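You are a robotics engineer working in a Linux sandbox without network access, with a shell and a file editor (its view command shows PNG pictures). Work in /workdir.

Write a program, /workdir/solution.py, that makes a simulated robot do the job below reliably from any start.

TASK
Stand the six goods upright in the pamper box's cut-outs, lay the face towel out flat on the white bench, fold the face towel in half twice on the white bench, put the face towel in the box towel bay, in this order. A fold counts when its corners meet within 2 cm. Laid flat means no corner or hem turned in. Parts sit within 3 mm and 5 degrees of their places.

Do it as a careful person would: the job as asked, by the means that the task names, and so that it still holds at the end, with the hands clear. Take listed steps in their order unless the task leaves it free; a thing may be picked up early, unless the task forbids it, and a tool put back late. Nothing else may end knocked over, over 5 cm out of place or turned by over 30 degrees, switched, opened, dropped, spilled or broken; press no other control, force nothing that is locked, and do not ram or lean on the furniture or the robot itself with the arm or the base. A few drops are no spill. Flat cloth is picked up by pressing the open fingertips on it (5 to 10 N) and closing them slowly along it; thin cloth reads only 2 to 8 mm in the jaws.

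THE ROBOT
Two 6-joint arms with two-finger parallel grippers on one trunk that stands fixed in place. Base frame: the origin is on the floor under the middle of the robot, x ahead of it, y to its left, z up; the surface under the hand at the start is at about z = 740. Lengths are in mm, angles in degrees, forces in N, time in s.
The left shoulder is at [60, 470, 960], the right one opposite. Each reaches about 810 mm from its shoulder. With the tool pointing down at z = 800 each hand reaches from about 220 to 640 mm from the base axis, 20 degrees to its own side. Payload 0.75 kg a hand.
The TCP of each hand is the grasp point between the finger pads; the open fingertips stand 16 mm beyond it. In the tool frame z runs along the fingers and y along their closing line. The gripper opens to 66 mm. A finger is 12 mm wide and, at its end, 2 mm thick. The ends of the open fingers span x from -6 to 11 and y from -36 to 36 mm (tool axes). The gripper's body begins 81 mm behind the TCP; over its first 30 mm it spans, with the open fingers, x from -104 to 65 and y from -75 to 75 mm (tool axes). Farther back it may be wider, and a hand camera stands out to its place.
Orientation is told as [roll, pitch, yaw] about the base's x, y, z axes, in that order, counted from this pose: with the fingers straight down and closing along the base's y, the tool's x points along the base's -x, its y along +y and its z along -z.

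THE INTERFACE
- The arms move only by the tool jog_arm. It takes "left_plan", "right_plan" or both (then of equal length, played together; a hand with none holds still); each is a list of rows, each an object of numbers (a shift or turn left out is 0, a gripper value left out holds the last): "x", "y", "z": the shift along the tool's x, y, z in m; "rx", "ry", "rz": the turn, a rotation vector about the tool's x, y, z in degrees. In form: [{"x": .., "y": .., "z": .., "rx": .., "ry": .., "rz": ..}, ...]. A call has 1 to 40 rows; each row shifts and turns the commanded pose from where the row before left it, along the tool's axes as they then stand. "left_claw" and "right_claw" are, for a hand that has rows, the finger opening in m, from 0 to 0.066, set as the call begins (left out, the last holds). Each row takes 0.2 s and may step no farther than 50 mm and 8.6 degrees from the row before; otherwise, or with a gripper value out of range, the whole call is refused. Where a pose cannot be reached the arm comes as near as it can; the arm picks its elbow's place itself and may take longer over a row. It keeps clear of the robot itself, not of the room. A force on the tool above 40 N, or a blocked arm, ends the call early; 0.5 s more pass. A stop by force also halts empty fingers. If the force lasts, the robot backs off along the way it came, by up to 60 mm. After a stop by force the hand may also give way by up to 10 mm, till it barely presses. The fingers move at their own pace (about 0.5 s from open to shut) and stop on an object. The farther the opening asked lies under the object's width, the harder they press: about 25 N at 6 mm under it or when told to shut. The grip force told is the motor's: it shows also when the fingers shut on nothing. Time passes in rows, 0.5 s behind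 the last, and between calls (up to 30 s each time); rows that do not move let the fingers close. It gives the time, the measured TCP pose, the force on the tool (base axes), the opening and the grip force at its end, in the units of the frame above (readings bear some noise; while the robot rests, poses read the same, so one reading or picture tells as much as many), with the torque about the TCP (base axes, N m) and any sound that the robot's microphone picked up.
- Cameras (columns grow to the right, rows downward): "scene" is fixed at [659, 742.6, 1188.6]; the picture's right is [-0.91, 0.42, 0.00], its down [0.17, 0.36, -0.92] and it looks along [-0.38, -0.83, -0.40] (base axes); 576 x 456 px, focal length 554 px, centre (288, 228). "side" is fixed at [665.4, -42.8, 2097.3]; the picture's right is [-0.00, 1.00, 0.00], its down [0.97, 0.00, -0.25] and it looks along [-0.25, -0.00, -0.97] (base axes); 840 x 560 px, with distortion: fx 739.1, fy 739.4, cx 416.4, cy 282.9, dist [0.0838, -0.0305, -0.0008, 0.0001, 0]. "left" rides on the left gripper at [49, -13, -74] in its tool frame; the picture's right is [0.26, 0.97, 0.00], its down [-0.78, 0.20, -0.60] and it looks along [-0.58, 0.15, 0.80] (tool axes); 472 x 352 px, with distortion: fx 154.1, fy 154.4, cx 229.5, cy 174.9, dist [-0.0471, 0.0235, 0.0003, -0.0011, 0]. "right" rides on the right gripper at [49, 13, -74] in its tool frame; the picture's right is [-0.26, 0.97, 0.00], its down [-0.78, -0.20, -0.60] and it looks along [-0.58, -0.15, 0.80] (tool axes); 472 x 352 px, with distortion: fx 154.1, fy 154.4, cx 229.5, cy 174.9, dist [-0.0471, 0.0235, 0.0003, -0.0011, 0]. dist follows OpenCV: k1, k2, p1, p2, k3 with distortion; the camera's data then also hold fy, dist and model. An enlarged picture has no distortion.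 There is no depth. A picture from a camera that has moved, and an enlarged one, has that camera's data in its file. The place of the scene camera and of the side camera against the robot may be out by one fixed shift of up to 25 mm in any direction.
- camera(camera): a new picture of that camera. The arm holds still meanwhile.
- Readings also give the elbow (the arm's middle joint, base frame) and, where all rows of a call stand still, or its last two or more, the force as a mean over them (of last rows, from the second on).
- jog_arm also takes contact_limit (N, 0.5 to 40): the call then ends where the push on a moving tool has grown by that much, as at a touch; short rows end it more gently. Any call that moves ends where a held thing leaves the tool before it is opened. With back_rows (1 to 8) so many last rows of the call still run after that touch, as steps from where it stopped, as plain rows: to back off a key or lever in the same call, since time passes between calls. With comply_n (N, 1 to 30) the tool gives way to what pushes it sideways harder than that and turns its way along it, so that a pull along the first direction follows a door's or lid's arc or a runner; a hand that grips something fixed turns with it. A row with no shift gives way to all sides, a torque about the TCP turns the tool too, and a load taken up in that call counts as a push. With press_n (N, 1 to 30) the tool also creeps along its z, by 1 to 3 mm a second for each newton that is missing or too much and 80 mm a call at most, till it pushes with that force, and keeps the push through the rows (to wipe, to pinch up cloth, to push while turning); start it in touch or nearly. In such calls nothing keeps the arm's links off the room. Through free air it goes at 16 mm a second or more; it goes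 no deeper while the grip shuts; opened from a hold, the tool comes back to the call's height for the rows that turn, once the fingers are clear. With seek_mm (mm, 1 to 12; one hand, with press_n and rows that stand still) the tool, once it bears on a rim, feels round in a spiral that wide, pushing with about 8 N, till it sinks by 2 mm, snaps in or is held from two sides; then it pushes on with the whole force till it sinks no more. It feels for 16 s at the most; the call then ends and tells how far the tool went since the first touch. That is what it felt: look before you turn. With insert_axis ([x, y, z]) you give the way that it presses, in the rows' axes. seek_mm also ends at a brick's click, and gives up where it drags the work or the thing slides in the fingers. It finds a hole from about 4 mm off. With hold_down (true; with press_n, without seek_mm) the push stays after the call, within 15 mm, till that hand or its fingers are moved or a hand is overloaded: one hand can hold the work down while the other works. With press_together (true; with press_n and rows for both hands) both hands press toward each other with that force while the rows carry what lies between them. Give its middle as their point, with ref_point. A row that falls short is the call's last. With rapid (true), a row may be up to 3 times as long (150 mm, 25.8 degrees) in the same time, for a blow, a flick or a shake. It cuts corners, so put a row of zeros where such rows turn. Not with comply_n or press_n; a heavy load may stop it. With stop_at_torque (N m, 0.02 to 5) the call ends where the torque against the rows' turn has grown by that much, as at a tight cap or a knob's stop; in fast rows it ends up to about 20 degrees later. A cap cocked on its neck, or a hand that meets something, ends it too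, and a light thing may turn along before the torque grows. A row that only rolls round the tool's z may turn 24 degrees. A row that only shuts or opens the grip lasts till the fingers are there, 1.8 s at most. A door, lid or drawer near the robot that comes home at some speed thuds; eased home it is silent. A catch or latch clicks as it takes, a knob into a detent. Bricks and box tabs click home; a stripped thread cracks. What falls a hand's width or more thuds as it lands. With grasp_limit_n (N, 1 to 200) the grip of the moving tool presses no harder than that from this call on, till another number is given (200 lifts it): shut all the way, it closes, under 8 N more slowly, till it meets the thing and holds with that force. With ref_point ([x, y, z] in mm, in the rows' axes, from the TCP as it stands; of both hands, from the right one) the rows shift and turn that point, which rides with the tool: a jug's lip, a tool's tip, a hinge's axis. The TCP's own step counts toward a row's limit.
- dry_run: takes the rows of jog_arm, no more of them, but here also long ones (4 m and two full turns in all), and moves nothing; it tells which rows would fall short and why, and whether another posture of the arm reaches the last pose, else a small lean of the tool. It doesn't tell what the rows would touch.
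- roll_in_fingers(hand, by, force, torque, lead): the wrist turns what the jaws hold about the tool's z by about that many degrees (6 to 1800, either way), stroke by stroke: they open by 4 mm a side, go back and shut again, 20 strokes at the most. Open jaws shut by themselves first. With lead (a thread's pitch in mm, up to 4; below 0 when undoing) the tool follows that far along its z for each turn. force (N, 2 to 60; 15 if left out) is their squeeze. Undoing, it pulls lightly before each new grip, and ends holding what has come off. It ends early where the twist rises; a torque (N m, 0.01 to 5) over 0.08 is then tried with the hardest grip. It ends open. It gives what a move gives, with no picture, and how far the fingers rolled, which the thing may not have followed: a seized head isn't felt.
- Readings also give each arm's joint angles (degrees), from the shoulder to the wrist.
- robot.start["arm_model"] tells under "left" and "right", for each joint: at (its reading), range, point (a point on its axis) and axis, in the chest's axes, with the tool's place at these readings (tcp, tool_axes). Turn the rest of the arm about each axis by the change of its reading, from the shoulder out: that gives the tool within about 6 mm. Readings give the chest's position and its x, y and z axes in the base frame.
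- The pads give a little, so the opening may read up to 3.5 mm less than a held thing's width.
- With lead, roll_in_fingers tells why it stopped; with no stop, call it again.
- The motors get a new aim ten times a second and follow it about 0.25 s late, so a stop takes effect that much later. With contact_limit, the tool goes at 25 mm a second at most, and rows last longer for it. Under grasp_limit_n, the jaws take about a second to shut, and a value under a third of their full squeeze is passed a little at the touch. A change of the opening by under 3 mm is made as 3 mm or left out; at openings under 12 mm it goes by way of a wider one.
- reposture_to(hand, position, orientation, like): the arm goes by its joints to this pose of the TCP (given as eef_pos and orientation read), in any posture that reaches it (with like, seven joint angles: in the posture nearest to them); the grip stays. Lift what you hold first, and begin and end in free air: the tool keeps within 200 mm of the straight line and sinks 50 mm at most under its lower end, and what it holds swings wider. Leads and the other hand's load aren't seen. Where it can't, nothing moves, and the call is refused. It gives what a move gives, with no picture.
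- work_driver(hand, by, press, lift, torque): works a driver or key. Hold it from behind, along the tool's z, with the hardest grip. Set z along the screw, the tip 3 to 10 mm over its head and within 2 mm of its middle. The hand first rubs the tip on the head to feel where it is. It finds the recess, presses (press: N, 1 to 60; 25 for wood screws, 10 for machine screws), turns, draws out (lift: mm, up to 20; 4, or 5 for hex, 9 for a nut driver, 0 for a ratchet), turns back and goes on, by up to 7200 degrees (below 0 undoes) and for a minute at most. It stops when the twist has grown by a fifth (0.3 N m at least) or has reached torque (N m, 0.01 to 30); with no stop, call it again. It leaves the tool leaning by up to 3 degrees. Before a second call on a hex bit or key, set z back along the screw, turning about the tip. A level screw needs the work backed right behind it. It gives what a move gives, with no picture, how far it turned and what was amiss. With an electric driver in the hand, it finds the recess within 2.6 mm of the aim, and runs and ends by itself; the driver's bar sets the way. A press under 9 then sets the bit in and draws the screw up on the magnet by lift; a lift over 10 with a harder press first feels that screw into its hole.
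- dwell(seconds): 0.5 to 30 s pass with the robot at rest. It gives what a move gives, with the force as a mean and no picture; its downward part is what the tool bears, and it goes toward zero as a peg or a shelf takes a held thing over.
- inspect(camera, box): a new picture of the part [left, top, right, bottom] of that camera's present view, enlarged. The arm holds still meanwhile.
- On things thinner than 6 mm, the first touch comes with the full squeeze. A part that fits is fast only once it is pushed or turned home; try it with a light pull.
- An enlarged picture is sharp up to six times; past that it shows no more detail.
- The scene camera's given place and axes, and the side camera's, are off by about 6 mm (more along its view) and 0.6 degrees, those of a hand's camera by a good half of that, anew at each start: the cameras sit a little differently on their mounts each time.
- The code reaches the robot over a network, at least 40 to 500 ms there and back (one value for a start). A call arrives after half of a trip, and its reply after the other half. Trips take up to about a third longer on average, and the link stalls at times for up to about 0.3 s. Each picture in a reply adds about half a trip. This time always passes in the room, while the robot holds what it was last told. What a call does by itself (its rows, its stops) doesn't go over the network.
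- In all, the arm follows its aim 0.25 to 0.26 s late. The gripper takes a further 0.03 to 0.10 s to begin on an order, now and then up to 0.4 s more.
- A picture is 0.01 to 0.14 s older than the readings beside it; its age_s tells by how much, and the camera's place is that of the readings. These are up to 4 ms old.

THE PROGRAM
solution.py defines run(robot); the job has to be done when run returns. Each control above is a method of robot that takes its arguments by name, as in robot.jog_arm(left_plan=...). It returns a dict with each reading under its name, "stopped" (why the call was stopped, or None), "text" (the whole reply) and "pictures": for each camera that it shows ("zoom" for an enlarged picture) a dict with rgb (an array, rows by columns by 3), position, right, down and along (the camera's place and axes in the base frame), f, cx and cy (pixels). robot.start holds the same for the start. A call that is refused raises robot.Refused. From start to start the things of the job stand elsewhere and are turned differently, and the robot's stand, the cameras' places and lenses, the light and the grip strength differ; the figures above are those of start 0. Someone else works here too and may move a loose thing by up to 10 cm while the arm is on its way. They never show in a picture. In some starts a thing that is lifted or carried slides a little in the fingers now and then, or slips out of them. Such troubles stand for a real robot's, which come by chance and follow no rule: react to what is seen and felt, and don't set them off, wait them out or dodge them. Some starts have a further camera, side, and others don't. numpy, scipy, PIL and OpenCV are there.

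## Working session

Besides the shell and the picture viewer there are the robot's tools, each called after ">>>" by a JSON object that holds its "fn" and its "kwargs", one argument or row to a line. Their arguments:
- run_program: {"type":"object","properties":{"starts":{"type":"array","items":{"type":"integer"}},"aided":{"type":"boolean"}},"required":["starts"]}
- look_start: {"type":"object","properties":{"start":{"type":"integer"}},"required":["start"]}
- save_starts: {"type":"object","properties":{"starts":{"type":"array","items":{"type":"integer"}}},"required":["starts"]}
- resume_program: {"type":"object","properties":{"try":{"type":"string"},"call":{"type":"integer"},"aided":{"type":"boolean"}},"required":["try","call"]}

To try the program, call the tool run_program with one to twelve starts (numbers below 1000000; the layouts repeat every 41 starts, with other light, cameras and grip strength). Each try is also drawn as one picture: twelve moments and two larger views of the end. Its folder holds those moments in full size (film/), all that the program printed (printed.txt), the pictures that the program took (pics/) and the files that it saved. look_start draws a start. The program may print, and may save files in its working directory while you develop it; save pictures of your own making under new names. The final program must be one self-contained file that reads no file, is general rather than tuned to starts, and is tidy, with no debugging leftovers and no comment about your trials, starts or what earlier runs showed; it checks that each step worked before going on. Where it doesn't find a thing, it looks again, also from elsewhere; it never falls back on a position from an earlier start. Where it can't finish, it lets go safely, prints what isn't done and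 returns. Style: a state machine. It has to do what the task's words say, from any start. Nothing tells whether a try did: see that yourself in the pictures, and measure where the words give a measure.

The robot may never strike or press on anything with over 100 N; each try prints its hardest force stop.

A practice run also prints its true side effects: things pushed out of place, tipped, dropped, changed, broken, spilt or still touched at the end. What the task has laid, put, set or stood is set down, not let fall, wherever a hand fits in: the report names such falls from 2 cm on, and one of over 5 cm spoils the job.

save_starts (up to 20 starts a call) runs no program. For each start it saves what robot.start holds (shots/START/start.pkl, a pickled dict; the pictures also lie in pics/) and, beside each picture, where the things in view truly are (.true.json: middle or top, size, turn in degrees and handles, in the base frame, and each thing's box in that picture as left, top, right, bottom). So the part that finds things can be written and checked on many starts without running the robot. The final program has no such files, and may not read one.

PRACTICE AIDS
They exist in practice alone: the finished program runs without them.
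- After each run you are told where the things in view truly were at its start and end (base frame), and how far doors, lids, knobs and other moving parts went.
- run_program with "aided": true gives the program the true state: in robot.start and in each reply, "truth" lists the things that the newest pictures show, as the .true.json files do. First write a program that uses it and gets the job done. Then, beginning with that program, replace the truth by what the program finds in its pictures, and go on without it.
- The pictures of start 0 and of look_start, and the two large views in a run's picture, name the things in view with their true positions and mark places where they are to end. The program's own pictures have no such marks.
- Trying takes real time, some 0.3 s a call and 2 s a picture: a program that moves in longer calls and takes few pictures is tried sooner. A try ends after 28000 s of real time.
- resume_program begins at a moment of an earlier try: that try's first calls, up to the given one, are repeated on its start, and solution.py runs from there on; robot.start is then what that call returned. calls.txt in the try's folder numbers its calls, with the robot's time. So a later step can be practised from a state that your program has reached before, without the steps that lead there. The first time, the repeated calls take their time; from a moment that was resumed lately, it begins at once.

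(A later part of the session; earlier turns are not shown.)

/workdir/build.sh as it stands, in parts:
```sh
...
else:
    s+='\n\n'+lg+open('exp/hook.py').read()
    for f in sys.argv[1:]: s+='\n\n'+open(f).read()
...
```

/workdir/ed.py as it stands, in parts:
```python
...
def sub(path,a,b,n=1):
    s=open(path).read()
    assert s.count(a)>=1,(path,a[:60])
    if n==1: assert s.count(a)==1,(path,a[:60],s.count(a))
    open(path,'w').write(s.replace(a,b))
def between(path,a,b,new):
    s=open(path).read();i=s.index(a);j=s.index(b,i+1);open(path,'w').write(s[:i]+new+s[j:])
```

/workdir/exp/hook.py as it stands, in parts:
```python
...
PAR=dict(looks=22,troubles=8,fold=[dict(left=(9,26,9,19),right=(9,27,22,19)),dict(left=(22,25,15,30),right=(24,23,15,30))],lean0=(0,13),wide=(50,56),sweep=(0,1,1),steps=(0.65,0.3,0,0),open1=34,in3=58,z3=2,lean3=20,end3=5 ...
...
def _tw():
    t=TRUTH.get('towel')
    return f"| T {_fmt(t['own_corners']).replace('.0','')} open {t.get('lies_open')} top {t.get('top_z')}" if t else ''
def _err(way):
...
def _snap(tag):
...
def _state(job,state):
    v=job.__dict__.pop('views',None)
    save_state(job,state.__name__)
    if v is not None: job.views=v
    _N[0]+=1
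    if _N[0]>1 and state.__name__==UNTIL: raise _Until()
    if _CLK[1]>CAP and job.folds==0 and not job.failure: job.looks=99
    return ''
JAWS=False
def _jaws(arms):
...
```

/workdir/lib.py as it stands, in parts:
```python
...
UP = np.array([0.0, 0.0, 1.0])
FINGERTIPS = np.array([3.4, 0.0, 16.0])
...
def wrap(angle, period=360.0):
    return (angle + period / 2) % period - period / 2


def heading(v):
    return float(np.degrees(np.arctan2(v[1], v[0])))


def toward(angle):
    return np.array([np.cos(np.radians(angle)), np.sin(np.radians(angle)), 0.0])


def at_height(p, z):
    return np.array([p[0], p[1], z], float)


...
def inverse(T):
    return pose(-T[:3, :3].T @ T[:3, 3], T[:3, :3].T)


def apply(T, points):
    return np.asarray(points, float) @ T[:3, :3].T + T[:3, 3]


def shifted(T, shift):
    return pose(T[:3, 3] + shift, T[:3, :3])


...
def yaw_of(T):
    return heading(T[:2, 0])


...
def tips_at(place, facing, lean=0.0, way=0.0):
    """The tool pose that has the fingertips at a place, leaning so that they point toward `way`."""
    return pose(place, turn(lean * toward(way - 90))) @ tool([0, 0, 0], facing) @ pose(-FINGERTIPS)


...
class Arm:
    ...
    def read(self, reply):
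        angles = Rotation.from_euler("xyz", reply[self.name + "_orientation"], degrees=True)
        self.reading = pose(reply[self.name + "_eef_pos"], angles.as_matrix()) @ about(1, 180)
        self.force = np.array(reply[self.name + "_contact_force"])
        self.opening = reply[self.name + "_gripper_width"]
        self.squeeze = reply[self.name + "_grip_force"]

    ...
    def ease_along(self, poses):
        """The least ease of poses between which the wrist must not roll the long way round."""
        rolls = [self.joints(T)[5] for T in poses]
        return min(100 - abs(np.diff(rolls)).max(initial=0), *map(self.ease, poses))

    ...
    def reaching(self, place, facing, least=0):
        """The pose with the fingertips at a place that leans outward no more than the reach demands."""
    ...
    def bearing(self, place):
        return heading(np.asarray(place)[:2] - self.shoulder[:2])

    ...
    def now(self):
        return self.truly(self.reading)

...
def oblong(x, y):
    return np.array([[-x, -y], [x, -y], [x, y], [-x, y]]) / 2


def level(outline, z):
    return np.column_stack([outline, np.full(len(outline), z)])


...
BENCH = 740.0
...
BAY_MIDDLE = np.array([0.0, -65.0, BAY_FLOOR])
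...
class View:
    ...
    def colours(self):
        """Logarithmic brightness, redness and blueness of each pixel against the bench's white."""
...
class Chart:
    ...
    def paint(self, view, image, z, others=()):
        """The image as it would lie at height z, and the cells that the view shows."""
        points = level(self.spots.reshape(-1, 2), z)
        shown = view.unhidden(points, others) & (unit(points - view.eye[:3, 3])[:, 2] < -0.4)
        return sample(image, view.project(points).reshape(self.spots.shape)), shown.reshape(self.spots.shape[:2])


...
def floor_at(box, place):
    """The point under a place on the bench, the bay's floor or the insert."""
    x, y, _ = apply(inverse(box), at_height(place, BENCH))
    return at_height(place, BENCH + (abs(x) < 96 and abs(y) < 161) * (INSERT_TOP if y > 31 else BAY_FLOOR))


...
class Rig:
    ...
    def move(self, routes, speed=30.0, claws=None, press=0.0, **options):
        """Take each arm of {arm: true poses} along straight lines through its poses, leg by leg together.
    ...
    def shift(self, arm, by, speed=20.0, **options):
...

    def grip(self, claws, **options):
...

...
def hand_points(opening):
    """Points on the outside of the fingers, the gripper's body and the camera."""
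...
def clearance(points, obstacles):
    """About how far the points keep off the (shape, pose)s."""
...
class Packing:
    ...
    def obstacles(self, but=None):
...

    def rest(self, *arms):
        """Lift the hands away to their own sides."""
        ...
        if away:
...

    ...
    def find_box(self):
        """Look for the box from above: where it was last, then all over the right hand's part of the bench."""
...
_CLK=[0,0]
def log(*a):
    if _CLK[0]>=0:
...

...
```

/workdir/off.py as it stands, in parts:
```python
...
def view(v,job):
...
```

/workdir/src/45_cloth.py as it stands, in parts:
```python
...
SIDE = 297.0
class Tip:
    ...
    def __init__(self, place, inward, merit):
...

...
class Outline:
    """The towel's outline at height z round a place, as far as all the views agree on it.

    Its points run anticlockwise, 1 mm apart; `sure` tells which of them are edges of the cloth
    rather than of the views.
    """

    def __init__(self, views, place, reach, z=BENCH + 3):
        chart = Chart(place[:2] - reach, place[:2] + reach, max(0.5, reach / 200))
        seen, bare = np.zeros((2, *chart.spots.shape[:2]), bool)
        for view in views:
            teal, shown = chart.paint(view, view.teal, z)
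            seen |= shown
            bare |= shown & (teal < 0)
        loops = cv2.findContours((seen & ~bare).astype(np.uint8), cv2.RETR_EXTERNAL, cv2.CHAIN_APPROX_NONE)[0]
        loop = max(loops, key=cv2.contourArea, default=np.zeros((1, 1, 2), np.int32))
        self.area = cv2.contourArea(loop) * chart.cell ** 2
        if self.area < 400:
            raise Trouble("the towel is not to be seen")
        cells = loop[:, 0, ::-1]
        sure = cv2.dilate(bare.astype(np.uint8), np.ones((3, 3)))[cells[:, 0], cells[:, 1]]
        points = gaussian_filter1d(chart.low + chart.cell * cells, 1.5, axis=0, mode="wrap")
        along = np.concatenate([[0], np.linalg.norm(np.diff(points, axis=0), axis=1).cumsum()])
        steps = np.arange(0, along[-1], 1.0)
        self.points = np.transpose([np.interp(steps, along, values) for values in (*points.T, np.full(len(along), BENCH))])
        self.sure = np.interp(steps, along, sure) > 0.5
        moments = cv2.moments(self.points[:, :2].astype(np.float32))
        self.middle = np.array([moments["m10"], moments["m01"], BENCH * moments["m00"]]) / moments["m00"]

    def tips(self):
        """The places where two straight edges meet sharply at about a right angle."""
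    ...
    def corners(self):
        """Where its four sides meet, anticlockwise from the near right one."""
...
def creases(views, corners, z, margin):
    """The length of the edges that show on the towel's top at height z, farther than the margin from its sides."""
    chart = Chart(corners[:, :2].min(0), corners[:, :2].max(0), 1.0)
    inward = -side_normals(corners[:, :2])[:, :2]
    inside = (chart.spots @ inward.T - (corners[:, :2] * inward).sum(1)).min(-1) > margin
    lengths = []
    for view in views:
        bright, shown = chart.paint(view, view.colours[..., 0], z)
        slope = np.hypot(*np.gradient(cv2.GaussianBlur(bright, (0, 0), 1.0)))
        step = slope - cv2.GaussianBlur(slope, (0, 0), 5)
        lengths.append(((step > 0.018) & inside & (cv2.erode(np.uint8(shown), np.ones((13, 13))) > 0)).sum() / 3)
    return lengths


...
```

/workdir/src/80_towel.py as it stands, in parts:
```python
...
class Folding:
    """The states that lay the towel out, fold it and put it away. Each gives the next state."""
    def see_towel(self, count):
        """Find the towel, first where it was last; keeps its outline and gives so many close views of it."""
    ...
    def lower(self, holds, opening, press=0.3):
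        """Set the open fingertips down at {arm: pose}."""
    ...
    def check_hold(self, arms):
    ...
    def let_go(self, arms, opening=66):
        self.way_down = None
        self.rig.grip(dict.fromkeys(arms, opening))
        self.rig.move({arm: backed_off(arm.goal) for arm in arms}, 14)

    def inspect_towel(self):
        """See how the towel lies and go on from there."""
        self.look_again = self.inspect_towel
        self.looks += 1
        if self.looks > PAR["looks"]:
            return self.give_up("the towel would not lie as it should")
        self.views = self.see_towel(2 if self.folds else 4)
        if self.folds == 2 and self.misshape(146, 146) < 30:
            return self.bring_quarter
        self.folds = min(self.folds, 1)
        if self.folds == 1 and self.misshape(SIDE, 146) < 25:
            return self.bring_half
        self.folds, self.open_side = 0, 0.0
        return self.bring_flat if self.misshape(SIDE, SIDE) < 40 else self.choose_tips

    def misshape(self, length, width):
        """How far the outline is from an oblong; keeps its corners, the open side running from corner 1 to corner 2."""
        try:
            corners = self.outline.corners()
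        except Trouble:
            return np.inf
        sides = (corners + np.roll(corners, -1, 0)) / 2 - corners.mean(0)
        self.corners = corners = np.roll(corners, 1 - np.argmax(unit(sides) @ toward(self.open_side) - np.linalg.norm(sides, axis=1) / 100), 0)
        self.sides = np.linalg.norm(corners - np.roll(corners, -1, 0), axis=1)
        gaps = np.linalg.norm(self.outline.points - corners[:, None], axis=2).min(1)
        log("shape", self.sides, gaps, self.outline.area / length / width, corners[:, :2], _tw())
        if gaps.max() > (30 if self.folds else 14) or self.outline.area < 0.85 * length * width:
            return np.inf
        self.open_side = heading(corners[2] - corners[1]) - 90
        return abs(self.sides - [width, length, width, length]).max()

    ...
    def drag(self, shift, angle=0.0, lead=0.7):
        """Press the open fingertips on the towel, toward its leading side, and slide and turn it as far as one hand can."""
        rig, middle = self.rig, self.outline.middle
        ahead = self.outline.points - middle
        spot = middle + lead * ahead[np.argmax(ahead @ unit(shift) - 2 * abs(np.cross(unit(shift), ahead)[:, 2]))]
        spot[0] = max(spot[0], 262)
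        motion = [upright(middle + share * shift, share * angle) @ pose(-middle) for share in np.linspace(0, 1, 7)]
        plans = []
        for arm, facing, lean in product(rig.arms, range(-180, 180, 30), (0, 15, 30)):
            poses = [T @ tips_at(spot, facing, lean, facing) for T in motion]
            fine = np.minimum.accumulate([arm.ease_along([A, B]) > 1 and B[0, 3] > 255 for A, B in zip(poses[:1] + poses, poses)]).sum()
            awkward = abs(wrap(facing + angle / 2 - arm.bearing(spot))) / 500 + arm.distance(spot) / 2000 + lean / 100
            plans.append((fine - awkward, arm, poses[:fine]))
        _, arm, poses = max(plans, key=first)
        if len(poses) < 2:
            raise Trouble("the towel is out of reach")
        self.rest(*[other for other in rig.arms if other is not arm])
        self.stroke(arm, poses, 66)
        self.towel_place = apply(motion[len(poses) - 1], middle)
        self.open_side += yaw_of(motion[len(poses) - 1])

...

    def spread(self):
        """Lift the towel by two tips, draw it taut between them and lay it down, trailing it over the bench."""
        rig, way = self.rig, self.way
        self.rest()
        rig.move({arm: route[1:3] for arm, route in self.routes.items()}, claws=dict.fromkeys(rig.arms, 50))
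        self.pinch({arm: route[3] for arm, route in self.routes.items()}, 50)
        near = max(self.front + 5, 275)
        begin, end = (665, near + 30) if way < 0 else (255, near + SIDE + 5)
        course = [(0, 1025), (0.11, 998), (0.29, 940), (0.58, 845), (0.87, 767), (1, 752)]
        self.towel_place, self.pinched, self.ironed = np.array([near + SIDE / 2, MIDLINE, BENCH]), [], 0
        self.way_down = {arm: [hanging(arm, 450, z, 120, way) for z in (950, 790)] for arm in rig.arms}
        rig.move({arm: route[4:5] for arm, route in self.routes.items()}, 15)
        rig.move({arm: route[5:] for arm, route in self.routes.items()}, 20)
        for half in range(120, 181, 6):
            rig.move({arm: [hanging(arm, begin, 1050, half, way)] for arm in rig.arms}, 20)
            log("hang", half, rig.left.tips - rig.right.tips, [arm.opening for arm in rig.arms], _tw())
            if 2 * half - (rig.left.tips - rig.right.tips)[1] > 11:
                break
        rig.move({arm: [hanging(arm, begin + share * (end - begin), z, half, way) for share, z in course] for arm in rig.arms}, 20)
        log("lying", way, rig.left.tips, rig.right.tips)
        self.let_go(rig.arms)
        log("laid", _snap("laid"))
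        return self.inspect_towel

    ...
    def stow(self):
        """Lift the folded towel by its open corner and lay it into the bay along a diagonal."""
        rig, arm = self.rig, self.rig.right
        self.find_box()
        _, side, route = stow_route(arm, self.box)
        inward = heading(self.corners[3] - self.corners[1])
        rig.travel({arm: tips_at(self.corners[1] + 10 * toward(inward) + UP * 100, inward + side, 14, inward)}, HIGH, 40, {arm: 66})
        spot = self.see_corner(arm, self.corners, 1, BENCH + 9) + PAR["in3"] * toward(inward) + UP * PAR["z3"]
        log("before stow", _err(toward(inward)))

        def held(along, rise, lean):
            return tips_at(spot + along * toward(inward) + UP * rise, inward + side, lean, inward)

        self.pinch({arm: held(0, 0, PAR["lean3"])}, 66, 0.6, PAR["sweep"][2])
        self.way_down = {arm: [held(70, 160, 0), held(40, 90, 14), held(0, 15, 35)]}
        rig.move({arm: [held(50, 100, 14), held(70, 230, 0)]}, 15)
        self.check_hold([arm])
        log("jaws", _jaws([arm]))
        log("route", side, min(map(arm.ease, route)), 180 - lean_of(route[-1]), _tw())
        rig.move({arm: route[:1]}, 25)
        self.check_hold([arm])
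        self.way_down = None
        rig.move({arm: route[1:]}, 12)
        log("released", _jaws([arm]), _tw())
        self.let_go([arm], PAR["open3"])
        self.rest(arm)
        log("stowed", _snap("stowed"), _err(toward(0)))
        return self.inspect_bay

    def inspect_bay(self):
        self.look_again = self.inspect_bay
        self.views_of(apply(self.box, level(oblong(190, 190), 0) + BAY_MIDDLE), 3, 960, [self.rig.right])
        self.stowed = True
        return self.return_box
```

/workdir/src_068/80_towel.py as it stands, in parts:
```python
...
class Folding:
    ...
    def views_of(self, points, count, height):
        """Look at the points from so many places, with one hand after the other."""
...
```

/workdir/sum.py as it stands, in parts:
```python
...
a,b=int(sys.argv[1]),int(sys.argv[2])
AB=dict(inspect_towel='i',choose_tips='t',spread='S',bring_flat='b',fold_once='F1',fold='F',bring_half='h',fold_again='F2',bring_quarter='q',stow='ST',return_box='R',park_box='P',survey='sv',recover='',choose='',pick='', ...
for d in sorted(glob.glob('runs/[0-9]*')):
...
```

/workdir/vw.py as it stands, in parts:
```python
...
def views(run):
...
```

View /workdir/dbg/a.png

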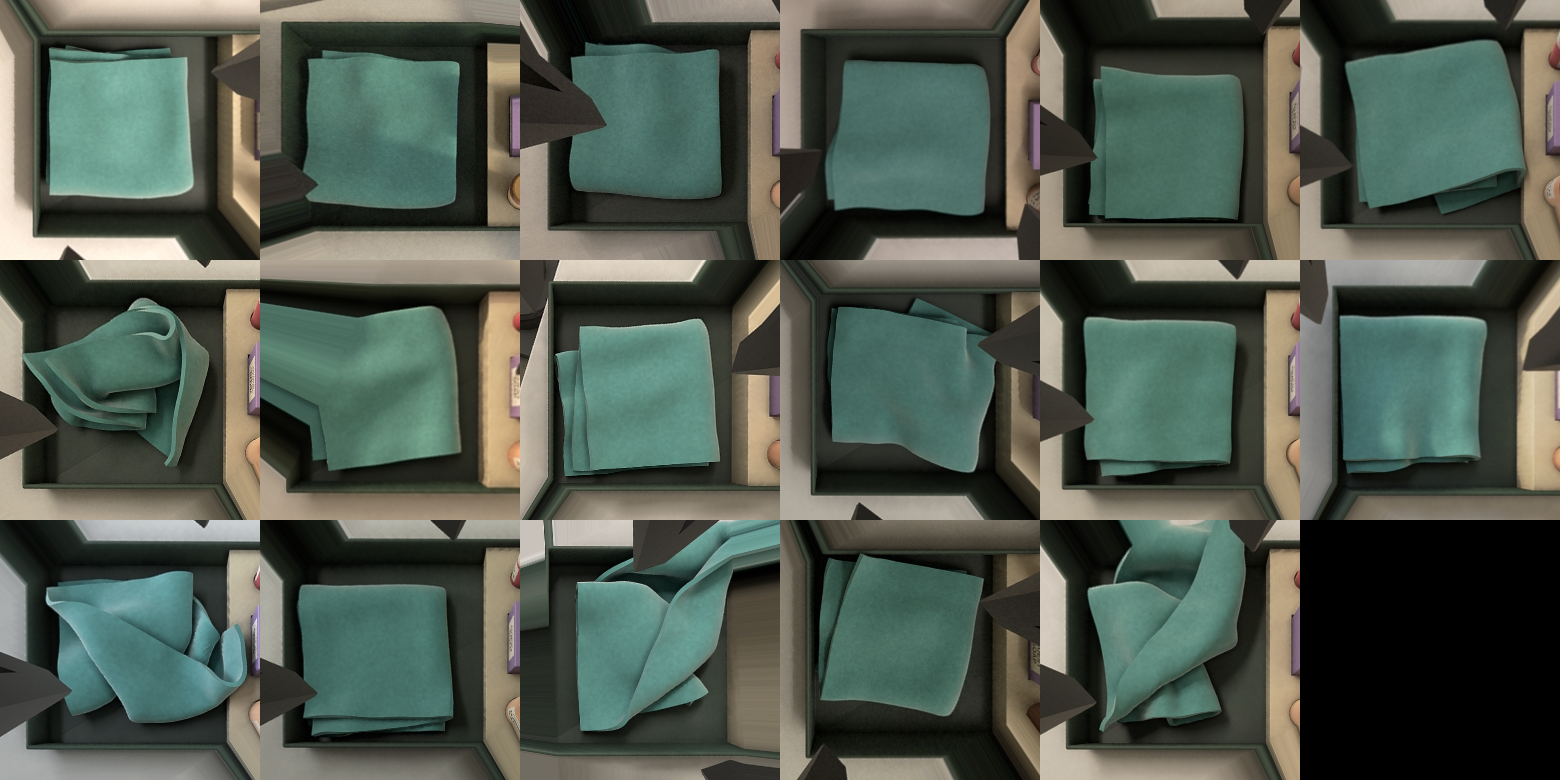

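```bash
cd /workdir; python3 - <<'E'
from ed import *
C='src/45_cloth.py'
sub(C,'    return lengths\n','    return np.median(lengths)\n')
sub(C,'def __init__(self, views, place, reach, z=BENCH + 3):','def __init__(self, views, place, reach, z=BENCH + 3, darkest=-9.0):')
sub(C,'chart.paint(view, view.teal, z)','chart.paint(view, np.minimum(view.teal, (view.colours[..., 0] - darkest) / 4), z)')
sub(C,'''    rather than of the views.
''','''    rather than of the views. What is darker than `darkest` does not count as cloth.
''')
T='src/80_towel.py'
between(T,'        self.views = self.see_towel(2 if','    def misshape','''        self.views = self.see_towel(2 if self.folds else 4)
        if self.folds == 2:
            return self.bring_quarter if self.misshape(146, 146) < 30 else self.unfold
        if self.folds == 1:
            return self.bring_half if self.misshape(SIDE, 146) < 25 else self.unfold
        self.open_side = 0.0
        return self.bring_flat if self.misshape(SIDE, SIDE) < 40 else self.choose_tips

''')
sub(T,'"""How far the outline is from an oblong; keeps','"""How far the towel is from a smooth oblong; keeps')
sub(T,'''        self.open_side = heading(corners[2] - corners[1]) - 90
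''','''        log("creases", creases(self.views, corners, BENCH + 6 * 2 ** self.folds, 12 + 8 * self.folds))
        if creases(self.views, corners, BENCH + 6 * 2 ** self.folds, 12 + 8 * self.folds) > 50:
            return np.inf
        self.open_side = heading(corners[2] - corners[1]) - 90
''')
between(T,'        self.rest(*[other for other in rig.arms if other is not arm])\n        self.stroke','    def spread','''        self.touch(arm, poses[0], 66)
        height = UP * (arm.tips[2] - BENCH)
        rig.move({arm: [shifted(T, height) for T in poses[1:]]}, 15, press=0.4)
        log("dragged", arm.name, len(poses), arm.tips - apply(poses[-1], FINGERTIPS), arm.force, _jaws([arm]), _err(toward(0)))
        rig.shift(arm, UP * 80, 14)
        self.towel_place = apply(motion[len(poses) - 1], middle)
        self.open_side += yaw_of(motion[len(poses) - 1])

    def touch(self, arm, T, opening):
        """Come down toward a pose on the towel's ground till the open fingertips bear on the cloth."""
        self.rest(*[other for other in self.rig.arms if other is not arm])
        self.lower({arm: shifted(T, UP * 42)}, opening, 0.5)
        while arm.goal[2, 3] - arm.now[2, 3] > 1 and arm.goal[2, 3] > T[2, 3] + 2:
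            self.rig.shift(arm, -UP * 5, 5, press=0.5)
        log("touch", arm.tips[2] - BENCH, arm.force, _jaws([arm]))

    def unfold(self):
        """Pinch the top layer toward the open corner, lift it till the towel hangs open, and lay it down to begin anew."""
        rig, arm, outline = self.rig, self.rig.right, self.outline
        way = toward(self.open_side - 45 * (self.folds == 2))
        spots = [outline.middle + along * way for along in np.linspace(0.6 * ((outline.points - outline.middle) @ way).max(), 0, 4)]
        plans = []
        for (k, spot), facing, lean in product(enumerate(spots), range(-180, 180, 15), (0, 15)):
            T = tips_at(floor_at(self.box, spot), facing, lean, facing)
            room = clearance(apply(shifted(T, UP * 12), hand_points(50)), self.obstacles())
            if spot[0] > 255 and room > 4 and arm.ease_along([T, shifted(T, UP * 150)]) > 1:
                plans.append((k + lean / 15 + abs(wrap(facing - arm.bearing(spot))) / 100, T))
        if not plans:
            self.drag(np.array([max(self.front + 130, 420), -60, BENCH]) - outline.middle, 0, 0)
            return self.inspect_towel
        T = min(plans, key=first)[1]
        self.touch(arm, T, 50)
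        rig.grip({arm: 0})
        log("unfold", arm.opening, _tw())
        self.check_hold([arm])
        near = max(self.front + 60, 340)
        course = [arm.reaching([near + x, -30, z], 40) for x, z in ((170, 1100), (150, 1000), (70, 860), (0, 775))]
        self.folds, self.stowed, self.look_again = 0, False, self.inspect_towel
        self.towel_place, self.way_down = np.array([near + 130, -30, BENCH]), {arm: course}
        rig.move({arm: [arm.reaching(at_height(arm.tips, 1130), yaw_of(T) + 180), *course]}, 18)
        self.let_go([arm])
        log("unfolded", _snap("laid"))
        return self.inspect_towel

''')
s=open(T).read();s=s[:s.index('        return self.inspect_bay')]+'''        return self.inspect_bay

    def inspect_bay(self):
        """See that the towel lies folded inside the bay."""
        self.find_box()
        middle = apply(self.box, BAY_MIDDLE)
        self.views = self.views_of(apply(self.box, level(oblong(220, 220), 20) + BAY_MIDDLE), 3, 960, [self.rig.right])
        self.outline = Outline(self.views, middle, 170, BENCH + 22, -1.05)
        reach = abs(apply(inverse(self.box), self.outline.points) - BAY_MIDDLE)[:, :2].max()
        log("bay", reach, _corner_views(self, middle))
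        self.stowed = reach < 102
        if (self.stowed and self.misshape(150, 150) < 25 and not _redo()) or self.looks > PAR["looks"] - 8:
            return self.return_box
        return self.unfold
''';open(T,'w').write(s)
sub(T,'''        self.way_down = None
        rig.move({arm: route[1:]}, 12)''','''        self.way_down, self.look_again = {arm: route[-2:]}, self.inspect_bay
        self.open_side = heading(route[-1][:3, 3] - route[0][:3, 3]) + 45
        rig.move({arm: route[1:]}, 12)''')
sub(T,' and not _redo()','')
sub(T,'''        if (self.stowed and self.misshape(150, 150) < 25) or''','''        if self.stowed and self.misshape(150, 150) < 25 or''')
open('exp/hook.py','a').write('''
CYCLES=[1]
_ib=Folding.inspect_bay
def inspect_bay(self):
    nxt=_ib(self);CYCLES[0]-=1;log('verdict',nxt.__name__,_err(toward(self.open_side-45)))
    if CYCLES[0]>0 and not self.failure: self.looks=0;return self.unfold
    return self.return_box
Folding.inspect_bay=inspect_bay
def _corner_views(job,middle): return ''
''')
sub('exp/hook.py',"    if _CLK[1]>CAP and job.folds==0 and not job.failure: job.looks=99\n","    if _CLK[1]>CAP and job.folds==0 and not job.failure and state.__name__=='inspect_towel': job.looks=99\n")
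sub('exp/hook.py','CAP=950','CAP=1200')
sub('sum.py',"check_goods='cg'","check_goods='cg',inspect_bay='ib',unfold='U',finish='fin'")
E
./build.sh
```

```text
(no output)
```

>>> {"fn": "run_program", "kwargs": {
  "starts": [0,13,17,18,21,23,24,28,29,30,31,33],
  "aided": true
}}

```text
start 0: the program ran to its end; ended at 956 s after 498 calls; force stops 0; side effects: none; picture: runs/069_start0/film.png
truly, at the start (base frame, mm): pamper box middle [485.0, -47.0, 760.0], turned -107.0 degrees; lip balm middle [310.0, -234.0, 773.0], turned -150.0 degrees; guest soap middle [629.0, -286.0, 764.0], turned -65.0 degrees; salts tube middle [389.0, -354.0, 784.0], turned 130.0 degrees; butter tin middle [278.0, -389.0, 761.0], turned 138.0 degrees; bath oil bottle middle [565.0, -235.0, 781.0], turned -40.0 degrees; beeswax candle middle [472.0, -354.0, 764.0], turned -112.0 degrees; face towel middle [387.0, 321.0, 762.0], its own corners [[456.0, 363.0, 767.0], [410.0, 280.0, 742.0], [455.0, 287.0, 743.0], [296.0, 423.0, 743.0]], 23% lying open; white bench top [540.0, 60.0, 740.0], turned -90.0 degrees; box towel bay top [423.0, -28.0, 744.0], turned -107.0 degrees
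truly, at the end (base frame, mm): pamper box middle [493.0, -54.0, 760.0], turned -110.0 degrees; lip balm middle [576.0, -14.0, 787.0], turned -65.0 degrees; guest soap middle [554.0, -74.0, 778.0], turned 70.0 degrees; salts tube middle [532.0, -136.0, 798.0], turned 160.0 degrees; butter tin middle [633.0, -40.0, 775.0], turned 64.0 degrees; bath oil bottle middle [612.0, -98.0, 795.0], turned -20.0 degrees; beeswax candle middle [591.0, -154.0, 778.0], turned -110.0 degrees; face towel middle [439.0, -19.0, 760.0], its own corners [[390.0, 52.0, 775.0], [391.0, 50.0, 781.0], [398.0, 62.0, 752.0], [394.0, 65.0, 762.0]], 26% lying open; white bench top [540.0, 60.0, 740.0], turned -90.0 degrees; box towel bay top [432.0, -31.0, 744.0], turned -110.0 degrees

start 13: the program ran to its end; ended at 1161 s after 568 calls; force stops 0; side effects: none; picture: runs/069_start13/film.png
truly, at the start (base frame, mm): pamper box middle [531.0, 68.0, 760.0], turned 85.0 degrees; lip balm middle [506.0, -162.0, 773.0], turned 18.0 degrees; guest soap middle [274.0, -308.0, 764.0], turned -120.0 degrees; salts tube middle [539.0, -88.0, 784.0], turned 143.0 degrees; butter tin middle [316.0, -111.0, 761.0], turned -117.0 degrees; bath oil bottle middle [363.0, -351.0, 781.0], turned 132.0 degrees; beeswax candle middle [416.0, -214.0, 764.0], turned -9.0 degrees; face towel middle [411.0, 322.0, 761.0], its own corners [[479.0, 340.0, 766.0], [436.0, 266.0, 743.0], [495.0, 301.0, 743.0], [310.0, 424.0, 743.0]], 26% lying open; white bench top [540.0, 110.0, 740.0], turned -90.0 degrees; box towel bay top [596.0, 62.0, 744.0], turned 85.0 degrees
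truly, at the end (base frame, mm): pamper box middle [513.0, 44.0, 760.0], turned 85.0 degrees; lip balm middle [442.0, -17.0, 787.0], turned 44.0 degrees; guest soap middle [448.0, 47.0, 778.0], turned -94.0 degrees; salts tube middle [454.0, 114.0, 798.0], turned -153.0 degrees; butter tin middle [381.0, -6.0, 775.0], turned -127.0 degrees; bath oil bottle middle [387.0, 55.0, 795.0], turned 175.0 degrees; beeswax candle middle [392.0, 115.0, 778.0], turned -35.0 degrees; face towel middle [580.0, 26.0, 760.0], its own corners [[651.0, -22.0, 750.0], [638.0, -41.0, 774.0], [656.0, -31.0, 763.0], [644.0, -34.0, 753.0]], 25% lying open; white bench top [540.0, 110.0, 740.0], turned -90.0 degrees; box towel bay top [578.0, 38.0, 744.0], turned 85.0 degrees

start 17: the program ran to its end; ended at 907 s after 478 calls; force stops 0; side effects: none; picture: runs/069_start17/film.png
truly, at the start (base frame, mm): pamper box middle [412.0, -167.0, 760.0], turned -94.0 degrees; lip balm middle [452.0, -583.0, 773.0], turned 175.0 degrees; guest soap middle [265.0, -409.0, 764.0], turned 160.0 degrees; salts tube middle [402.0, -495.0, 784.0], turned -47.0 degrees; butter tin middle [393.0, -383.0, 761.0], turned 75.0 degrees; bath oil bottle middle [673.0, -386.0, 781.0], turned -13.0 degrees; beeswax candle middle [322.0, -499.0, 764.0], turned 38.0 degrees; face towel middle [347.0, 134.0, 762.0], its own corners [[409.0, 173.0, 773.0], [362.0, 95.0, 742.0], [429.0, 122.0, 743.0], [247.0, 226.0, 743.0]], 25% lying open; white bench top [540.0, -90.0, 740.0], turned -90.0 degrees; box towel bay top [347.0, -162.0, 744.0], turned -94.0 degrees
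truly, at the end (base frame, mm): pamper box middle [419.0, -171.0, 760.0], turned -95.0 degrees; lip balm middle [489.0, -112.0, 787.0], turned -121.0 degrees; guest soap middle [484.0, -175.0, 778.0], turned -95.0 degrees; salts tube middle [478.0, -242.0, 798.0], turned -30.0 degrees; butter tin middle [551.0, -122.0, 775.0], turned 93.0 degrees; bath oil bottle middle [545.0, -183.0, 795.0], turned 85.0 degrees; beeswax candle middle [540.0, -244.0, 778.0], turned 85.0 degrees; face towel middle [354.0, -148.0, 757.0], its own corners [[285.0, -80.0, 770.0], [287.0, -89.0, 780.0], [298.0, -92.0, 783.0], [294.0, -69.0, 747.0]], 27% lying open; white bench top [540.0, -90.0, 740.0], turned -90.0 degrees; box towel bay top [354.0, -166.0, 744.0], turned -95.0 degrees

start 18: the program ran to its end; ended at 1202 s after 652 calls; force stops 0; side effects: none; picture: runs/069_start18/film.png
truly, at the start (base frame, mm): pamper box middle [506.0, 17.0, 760.0], turned -113.0 degrees; lip balm middle [420.0, -172.0, 773.0], turned 111.0 degrees; guest soap middle [256.0, -270.0, 764.0], turned 0.0 degrees; salts tube middle [646.0, -210.0, 784.0], turned -23.0 degrees; butter tin middle [512.0, -351.0, 761.0], turned -19.0 degrees; bath oil bottle middle [264.0, -63.0, 781.0], turned 12.0 degrees; beeswax candle middle [384.0, -259.0, 764.0], turned -17.0 degrees; face towel middle [434.0, 374.0, 763.0], its own corners [[502.0, 365.0, 760.0], [426.0, 333.0, 743.0], [487.0, 335.0, 743.0], [396.0, 513.0, 744.0]], 22% lying open; white bench top [540.0, 110.0, 740.0], turned -90.0 degrees; box towel bay top [446.0, 42.0, 744.0], turned -113.0 degrees
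truly, at the end (base frame, mm): pamper box middle [521.0, 10.0, 760.0], turned -116.0 degrees; lip balm middle [608.0, 41.0, 787.0], turned 77.0 degrees; guest soap middle [581.0, -16.0, 778.0], turned 65.0 degrees; salts tube middle [551.0, -78.0, 798.0], turned -41.0 degrees; butter tin middle [662.0, 10.0, 775.0], turned -73.0 degrees; bath oil bottle middle [635.0, -46.0, 795.0], turned -26.0 degrees; beeswax candle middle [609.0, -100.0, 778.0], turned 4.0 degrees; face towel middle [468.0, 56.0, 757.0], its own corners [[435.0, 136.0, 764.0], [433.0, 150.0, 767.0], [443.0, 141.0, 780.0], [455.0, 145.0, 760.0]], 27% lying open; white bench top [540.0, 110.0, 740.0], turned -90.0 degrees; box towel bay top [462.0, 38.0, 744.0], turned -116.0 degrees

start 21: the program ran to its end; ended at 1014 s after 462 calls; force stops 2, the hardest at 40 N; side effects: none; picture: runs/069_start21/film.png
truly, at the start (base frame, mm): pamper box middle [500.0, -5.0, 760.0], turned 100.0 degrees; lip balm middle [345.0, -205.0, 773.0], turned -42.0 degrees; guest soap middle [281.0, -222.0, 764.0], turned -27.0 degrees; salts tube middle [432.0, -273.0, 784.0], turned 164.0 degrees; butter tin middle [384.0, -390.0, 761.0], turned 107.0 degrees; bath oil bottle middle [589.0, -288.0, 781.0], turned 126.0 degrees; beeswax candle middle [492.0, -223.0, 764.0], turned -99.0 degrees; face towel middle [422.0, 358.0, 761.0], its own corners [[489.0, 374.0, 766.0], [431.0, 312.0, 742.0], [503.0, 314.0, 743.0], [337.0, 467.0, 743.0]], 25% lying open; white bench top [540.0, 110.0, 740.0], turned -90.0 degrees; box towel bay top [564.0, 7.0, 744.0], turned 100.0 degrees
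truly, at the end (base frame, mm): pamper box middle [500.0, -8.0, 760.0], turned 101.0 degrees; lip balm middle [449.0, -85.0, 787.0], turned -24.0 degrees; guest soap middle [436.0, -22.0, 778.0], turned 101.0 degrees; salts tube middle [423.0, 43.0, 798.0], turned 131.0 degrees; butter tin middle [387.0, -93.0, 775.0], turned 131.0 degrees; bath oil bottle middle [375.0, -32.0, 795.0], turned -169.0 degrees; beeswax candle middle [363.0, 27.0, 778.0], turned -79.0 degrees; face towel middle [567.0, -12.0, 759.0], its own corners [[651.0, -48.0, 753.0], [653.0, -58.0, 753.0], [642.0, -62.0, 767.0], [643.0, -50.0, 747.0]], 25% lying open; white bench top [540.0, 110.0, 740.0], turned -90.0 degrees; box towel bay top [564.0, 5.0, 744.0], turned 101.0 degrees

start 23: the program ran to its end; ended at 810 s after 434 calls; force stops 1, the hardest at 40 N; side effects: none; picture: runs/069_start23/film.png
truly, at the start (base frame, mm): pamper box middle [473.0, -26.0, 760.0], turned -67.0 degrees; lip balm middle [411.0, -228.0, 773.0], turned -31.0 degrees; guest soap middle [436.0, -328.0, 764.0], turned 8.0 degrees; salts tube middle [344.0, -353.0, 784.0], turned -29.0 degrees; butter tin middle [330.0, -277.0, 761.0], turned -105.0 degrees; bath oil bottle middle [242.0, -229.0, 781.0], turned 170.0 degrees; beeswax candle middle [501.0, -243.0, 764.0], turned -37.0 degrees; face towel middle [341.0, 306.0, 763.0], its own corners [[418.0, 336.0, 743.0], [354.0, 266.0, 742.0], [417.0, 276.0, 743.0], [253.0, 406.0, 743.0]], 23% lying open; white bench top [490.0, 60.0, 740.0], turned -90.0 degrees; box towel bay top [414.0, -51.0, 744.0], turned -67.0 degrees
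truly, at the end (base frame, mm): pamper box middle [474.0, -30.0, 760.0], turned -67.0 degrees; lip balm middle [508.0, 56.0, 787.0], turned -67.0 degrees; guest soap middle [534.0, -3.0, 778.0], turned 114.0 degrees; salts tube middle [560.0, -64.0, 798.0], turned -13.0 degrees; butter tin middle [567.0, 76.0, 775.0], turned -161.0 degrees; bath oil bottle middle [592.0, 19.0, 795.0], turned -156.0 degrees; beeswax candle middle [615.0, -36.0, 778.0], turned -66.0 degrees; face towel middle [404.0, -66.0, 759.0], its own corners [[391.0, -164.0, 754.0], [386.0, -159.0, 759.0], [380.0, -145.0, 769.0], [387.0, -149.0, 747.0]], 24% lying open; white bench top [490.0, 60.0, 740.0], turned -90.0 degrees; box towel bay top [415.0, -56.0, 744.0], turned -67.0 degrees

start 24: the program ran to its end; ended at 1264 s after 583 calls; force stops 1, the hardest at 40 N; side effects: none; picture: runs/069_start24/film.png
truly, at the start (base frame, mm): pamper box middle [402.0, 0.0, 760.0], turned -93.0 degrees; lip balm middle [689.0, -335.0, 773.0], turned 136.0 degrees; guest soap middle [333.0, -383.0, 764.0], turned 141.0 degrees; salts tube middle [531.0, -277.0, 784.0], turned -136.0 degrees; butter tin middle [426.0, -271.0, 761.0], turned 11.0 degrees; bath oil bottle middle [247.0, -323.0, 781.0], turned 121.0 degrees; beeswax candle middle [585.0, -216.0, 764.0], turned -175.0 degrees; face towel middle [453.0, 229.0, 763.0], its own corners [[526.0, 258.0, 760.0], [472.0, 184.0, 743.0], [526.0, 206.0, 743.0], [354.0, 321.0, 743.0]], 23% lying open; white bench top [540.0, 60.0, 740.0], turned -90.0 degrees; box towel bay top [337.0, 4.0, 744.0], turned -93.0 degrees
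truly, at the end (base frame, mm): pamper box middle [410.0, -7.0, 760.0], turned -96.0 degrees; lip balm middle [482.0, 51.0, 787.0], turned -172.0 degrees; guest soap middle [475.0, -13.0, 778.0], turned -96.0 degrees; salts tube middle [467.0, -79.0, 798.0], turned -112.0 degrees; butter tin middle [543.0, 39.0, 775.0], turned -34.0 degrees; bath oil bottle middle [536.0, -22.0, 795.0], turned 173.0 degrees; beeswax candle middle [530.0, -81.0, 778.0], turned -156.0 degrees; face towel middle [367.0, 150.0, 754.0], its own corners [[195.0, 210.0, 743.0], [342.0, 241.0, 753.0], [452.0, 175.0, 760.0], [321.0, 106.0, 743.0]], 36% lying open; white bench top [540.0, 60.0, 740.0], turned -90.0 degrees; box towel bay top [345.0, 0.0, 744.0], turned -96.0 degrees
Stopped because the towel would not lie as it should. Not done: the towel is not folded twice; the towel is not in the bay.

start 28: the program ran to its end; ended at 1283 s after 641 calls; force stops 0; side effects: none; picture: runs/069_start28/film.png
truly, at the start (base frame, mm): pamper box middle [392.0, -74.0, 760.0], turned -77.0 degrees; lip balm middle [445.0, -370.0, 773.0], turned -155.0 degrees; guest soap middle [252.0, -316.0, 764.0], turned -145.0 degrees; salts tube middle [354.0, -327.0, 784.0], turned -14.0 degrees; butter tin middle [701.0, -198.0, 761.0], turned 175.0 degrees; bath oil bottle middle [719.0, -327.0, 781.0], turned -22.0 degrees; beeswax candle middle [320.0, -402.0, 764.0], turned -104.0 degrees; face towel middle [442.0, 227.0, 761.0], its own corners [[507.0, 256.0, 756.0], [459.0, 193.0, 742.0], [511.0, 198.0, 743.0], [321.0, 310.0, 743.0]], 24% lying open; white bench top [540.0, 10.0, 740.0], turned -90.0 degrees; box towel bay top [328.0, -88.0, 744.0], turned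 -77.0 degrees
truly, at the end (base frame, mm): pamper box middle [398.0, -78.0, 760.0], turned -80.0 degrees; lip balm middle [450.0, -2.0, 787.0], turned -116.0 degrees; guest soap middle [461.0, -65.0, 778.0], turned -80.0 degrees; salts tube middle [473.0, -130.0, 798.0], turned -4.0 degrees; butter tin middle [512.0, 4.0, 775.0], turned -154.0 degrees; bath oil bottle middle [524.0, -57.0, 795.0], turned -79.0 degrees; beeswax candle middle [534.0, -116.0, 778.0], turned -139.0 degrees; face towel middle [320.0, -102.0, 758.0], its own corners [[281.0, -191.0, 747.0], [267.0, -170.0, 772.0], [276.0, -187.0, 767.0], [278.0, -190.0, 759.0]], 26% lying open; white bench top [540.0, 10.0, 740.0], turned -90.0 degrees; box towel bay top [334.0, -90.0, 744.0], turned -80.0 degrees

start 29: the program ran to its end; ended at 1298 s after 570 calls; force stops 0; side effects: none; picture: runs/069_start29/film.png
truly, at the start (base frame, mm): pamper box middle [509.0, 79.0, 760.0], turned -87.0 degrees; lip balm middle [564.0, -248.0, 773.0], turned -118.0 degrees; guest soap middle [343.0, -285.0, 764.0], turned 83.0 degrees; salts tube middle [517.0, -253.0, 784.0], turned -6.0 degrees; butter tin middle [399.0, -145.0, 761.0], turned 128.0 degrees; bath oil bottle middle [289.0, -134.0, 781.0], turned -149.0 degrees; beeswax candle middle [530.0, -189.0, 764.0], turned 90.0 degrees; face towel middle [447.0, 375.0, 762.0], its own corners [[524.0, 411.0, 753.0], [471.0, 334.0, 743.0], [528.0, 343.0, 743.0], [336.0, 455.0, 743.0]], 25% lying open; white bench top [540.0, 110.0, 740.0], turned -90.0 degrees; box towel bay top [445.0, 75.0, 744.0], turned -87.0 degrees
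truly, at the end (base frame, mm): pamper box middle [512.0, 59.0, 760.0], turned -91.0 degrees; lip balm middle [578.0, 125.0, 787.0], turned -82.0 degrees; guest soap middle [576.0, 60.0, 778.0], turned 89.0 degrees; salts tube middle [576.0, -6.0, 798.0], turned 17.0 degrees; butter tin middle [640.0, 119.0, 775.0], turned 77.0 degrees; bath oil bottle middle [639.0, 57.0, 795.0], turned 90.0 degrees; beeswax candle middle [639.0, -3.0, 778.0], turned 149.0 degrees; face towel middle [541.0, 252.0, 751.0], its own corners [[606.0, 377.0, 752.0], [638.0, 332.0, 744.0], [625.0, 161.0, 744.0], [614.0, 190.0, 778.0]], 39% lying open; white bench top [540.0, 110.0, 740.0], turned -90.0 degrees; box towel bay top [447.0, 60.0, 744.0], turned -91.0 degrees
Stopped because the towel would not lie as it should. Not done: the towel is not folded twice; the towel is not in the bay.

start 30: the program ran to its end; ended at 1262 s after 567 calls; force stops 0; side effects: none; picture: runs/069_start30/film.png
truly, at the start (base frame, mm): pamper box middle [431.0, -36.0, 760.0], turned -76.0 degrees; lip balm middle [579.0, -225.0, 773.0], turned -24.0 degrees; guest soap middle [405.0, -421.0, 764.0], turned -131.0 degrees; salts tube middle [233.0, -245.0, 784.0], turned -106.0 degrees; butter tin middle [253.0, -417.0, 761.0], turned 167.0 degrees; bath oil bottle middle [449.0, -277.0, 781.0], turned 141.0 degrees; beeswax candle middle [487.0, -368.0, 764.0], turned -77.0 degrees; face towel middle [452.0, 207.0, 761.0], its own corners [[522.0, 201.0, 766.0], [452.0, 169.0, 742.0], [483.0, 130.0, 746.0], [405.0, 337.0, 743.0]], 22% lying open; white bench top [540.0, 60.0, 740.0], turned -90.0 degrees; box towel bay top [368.0, -52.0, 744.0], turned -76.0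 degrees
truly, at the end (base frame, mm): pamper box middle [439.0, -43.0, 760.0], turned -78.0 degrees; lip balm middle [488.0, 35.0, 787.0], turned 11.0 degrees; guest soap middle [502.0, -27.0, 778.0], turned -78.0 degrees; salts tube middle [515.0, -93.0, 798.0], turned -116.0 degrees; butter tin middle [551.0, 43.0, 775.0], turned 113.0 degrees; bath oil bottle middle [563.0, -18.0, 795.0], turned 102.0 degrees; beeswax candle middle [576.0, -75.0, 778.0], turned -78.0 degrees; face towel middle [415.0, 111.0, 757.0], its own corners [[332.0, 63.0, 779.0], [476.0, 199.0, 751.0], [512.0, 78.0, 743.0], [336.0, 43.0, 773.0]], 31% lying open; white bench top [540.0, 60.0, 740.0], turned -90.0 degrees; box towel bay top [375.0, -57.0, 744.0], turned -78.0 degrees
Stopped because the towel would not lie as it should. Not done: the towel is not folded twice; the towel is not in the bay.

start 31: the program ran to its end; ended at 1067 s after 479 calls; force stops 0; side effects: none; picture: runs/069_start31/film.png
truly, at the start (base frame, mm): pamper box middle [538.0, -41.0, 760.0], turned -106.0 degrees; lip balm middle [308.0, -258.0, 773.0], turned -156.0 degrees; guest soap middle [523.0, -392.0, 764.0], turned -104.0 degrees; salts tube middle [416.0, -255.0, 784.0], turned 6.0 degrees; butter tin middle [301.0, -185.0, 761.0], turned -124.0 degrees; bath oil bottle middle [317.0, -375.0, 781.0], turned -172.0 degrees; beeswax candle middle [538.0, -306.0, 764.0], turned -126.0 degrees; face towel middle [440.0, 285.0, 763.0], its own corners [[509.0, 301.0, 762.0], [453.0, 240.0, 743.0], [517.0, 257.0, 743.0], [357.0, 390.0, 743.0]], 23% lying open; white bench top [590.0, 60.0, 740.0], turned -90.0 degrees; box towel bay top [475.0, -23.0, 744.0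], turned -106.0 degrees
truly, at the end (base frame, mm): pamper box middle [538.0, -41.0, 760.0], turned -106.0 degrees; lip balm middle [308.0, -258.0, 773.0], turned -156.0 degrees; guest soap middle [523.0, -392.0, 764.0], turned -104.0 degrees; salts tube middle [416.0, -255.0, 784.0], turned 6.0 degrees; butter tin middle [301.0, -185.0, 761.0], turned -124.0 degrees; bath oil bottle middle [317.0, -375.0, 781.0], turned -172.0 degrees; beeswax candle middle [538.0, -306.0, 764.0], turned -126.0 degrees; face towel middle [440.0, 285.0, 763.0], its own corners [[509.0, 301.0, 762.0], [453.0, 240.0, 743.0], [517.0, 257.0, 743.0], [357.0, 390.0, 743.0]], 23% lying open; white bench top [590.0, 60.0, 740.0], turned -90.0 degrees; box towel bay top [475.0, -23.0, 744.0], turned -106.0 degrees
Stopped because not all goods are to be seen. Not done: the butter tin is not in its cut-out; the beeswax candle is not in its cut-out; the guest soap is not in its cut-out; the lip balm is not in its cut-out; the bath oil bottle is not in its cut-out; the salts tube is not in its cut-out; the towel is not folded twice; the towel is not in the bay.

start 33: the program ran to its end; ended at 1264 s after 437 calls; force stops 0; side effects: none; picture: runs/069_start33/film.png
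truly, at the start (base frame, mm): pamper box middle [414.0, -201.0, 760.0], turned 88.0 degrees; lip balm middle [346.0, -411.0, 773.0], turned -168.0 degrees; guest soap middle [271.0, -394.0, 764.0], turned -149.0 degrees; salts tube middle [395.0, -379.0, 784.0], turned 178.0 degrees; butter tin middle [713.0, -382.0, 761.0], turned 112.0 degrees; bath oil bottle middle [506.0, -496.0, 781.0], turned -51.0 degrees; beeswax candle middle [255.0, -496.0, 764.0], turned -158.0 degrees; face towel middle [417.0, 146.0, 765.0], its own corners [[491.0, 180.0, 764.0], [441.0, 106.0, 743.0], [488.0, 131.0, 743.0], [327.0, 227.0, 743.0]], 22% lying open; white bench top [540.0, -90.0, 740.0], turned -90.0 degrees; box towel bay top [479.0, -203.0, 744.0], turned 88.0 degrees
truly, at the end (base frame, mm): pamper box middle [415.0, -204.0, 760.0], turned 88.0 degrees; lip balm middle [349.0, -269.0, 787.0], turned -131.0 degrees; guest soap middle [350.0, -205.0, 778.0], turned -91.0 degrees; salts tube middle [351.0, -138.0, 798.0], turned -146.0 degrees; butter tin middle [286.0, -262.0, 775.0], turned -125.0 degrees; bath oil bottle middle [289.0, -200.0, 795.0], turned -1.0 degrees; beeswax candle middle [290.0, -140.0, 778.0], turned -92.0 degrees; face towel middle [374.0, 11.0, 748.0], its own corners [[554.0, 78.0, 743.0], [435.0, -102.0, 750.0], [377.0, -68.0, 750.0], [281.0, 191.0, 744.0]], 68% lying open; white bench top [540.0, -90.0, 740.0], turned -90.0 degrees; box towel bay top [480.0, -206.0, 744.0], turned 88.0 degrees
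Stopped because the towel would not lie as it should. Not done: the towel is not folded twice; the towel is not in the bay.
```

```bash
cd /workdir; python3 sum.py 69 69 | cut -c1-520
```

```text
069_start0 952s c sv sb ++++++ P@165 i t i t i t S (0.39) i t i t S (0.97) i b i b F@331  [-2.51 14.92] [-10.23 6.65] i h i h i h i h F@409 {12.2} i q i q ST@455 {15.0} ib R R fin
069_start13 1157s c sv + sb +++++ P@165 i t i t S (0.42) i t i t S (0.69) i t i t S (0.96) i b i b i b F@411  [-4.54 11.2] [-4.83 4.2] i h i h i h F@482 {17.0} i q i q ST@527 {23.6} ib R R fin
069_start17 903s c sv ++++++ P@156 i t i t S (0.96) i b i b i b i b F@303  [5.14 14.95] [-4.94 6.05] i h i h i h F@364 !!376<the fingers have no hold of the towel> i h F@388 {18.4} i q i q ST@435 {23.5} ib R R fin
069_start18 1198s c sv sb + sb + !!151<the butter tin does not go into its cut-out> put_back sd + !!224<the butter tin does not go into its cut-out> put_back sd +++++ P@324 i t i t i t i t S (0.98) i b i b i b F@502  [-0.69 13.02] [-4.9 4.12] i h i h i h F@566 {16.6} i q i q ST@611 {23.2} ib R R fin
069_start21 1009s c sv !!47<the butter tin is not where it was> sv ++++++ P@172 i t i t S (0.98) i b i b i b F@292  [0.37 10.99] [-5.86 4.2] i h i h i h F@352 !!363<the fingers have no hold of the towel> i h F@374 {19.1} i q i q ST@419 {16.1} ib R R fin
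069_start23 806s c sv sb !!58<the butter tin is no longer where it was> sv ++++ sb ++ P@192 i t i t i t S (0.98) i b F@285  [3.21 9.93] [-4.94 3.1] i h i h i h F@344 {18.0} i q i q ST@391 {21.6} ib R R fin
069_start24 1260s c sv sb ++++++ P@185 i t i t S (0.82) i t i t i t S (0.99) i b F@337  [-4.0 9.0] [-2.0 2.0] i h i U i t S (0.82) i t i t i t i t S !!514<stopped in row 1 (right hand): the held thing > i t i t i R R fin
069_start28 1279s c sv sb +++++ !!150<stopped in row 5 (right hand): the held thing > sv !!199<not all goods are to be seen> sv make_room !!217<there is no way to take the bath oil bottle> sv ++ P@282 i t i t S (0.8) i t i t S (0.99) i b i b i b F@455  [-4.78 10.11] [-4.02 -0.91] i h i h i h i h i h F@552 {15.1} i q i q ST@598 {25.6} ib R R fin
069_start29 1293s c sv sb + sb sd sb + !!169<the butter tin does not go into its cut-out> put_back sd +++++ P@279 i t i t i t i t S (0.92) i b i b F@416  [0.26 5.99] [2.95 -1.13] i h i U i t i t S (0.38) i t S (0.49) i R R fin
069_start30 1258s c sv sb ++++++ P@165 i t i t S (0.55) i t i t i t S (0.97) i t i t S (0.97) i b i b i b F@418  [-1.35 11.1] [-6.81 3.41] i h i h i h F@487 {BAD} i U i U i R R fin
069_start31 1062s c sv !!89<not all goods are to be seen> sv !!137<not all goods are to be seen> sv !!191<not all goods are to be seen> sv !!249<not all goods are to be seen> sv !!304<not all goods are to be seen> sv !!358<not all goods are to be seen> sv !!416<not all goods are to be seen> sv !!474<not all goods are to be seen> fin
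069_start33 1260s c sv ++++++ P@183 i t i t i t S (0.43) i t i t i t S !!343<stopped in row 21 (left hand): the held thing > i t i t i t S (0.8) i R R fin
```

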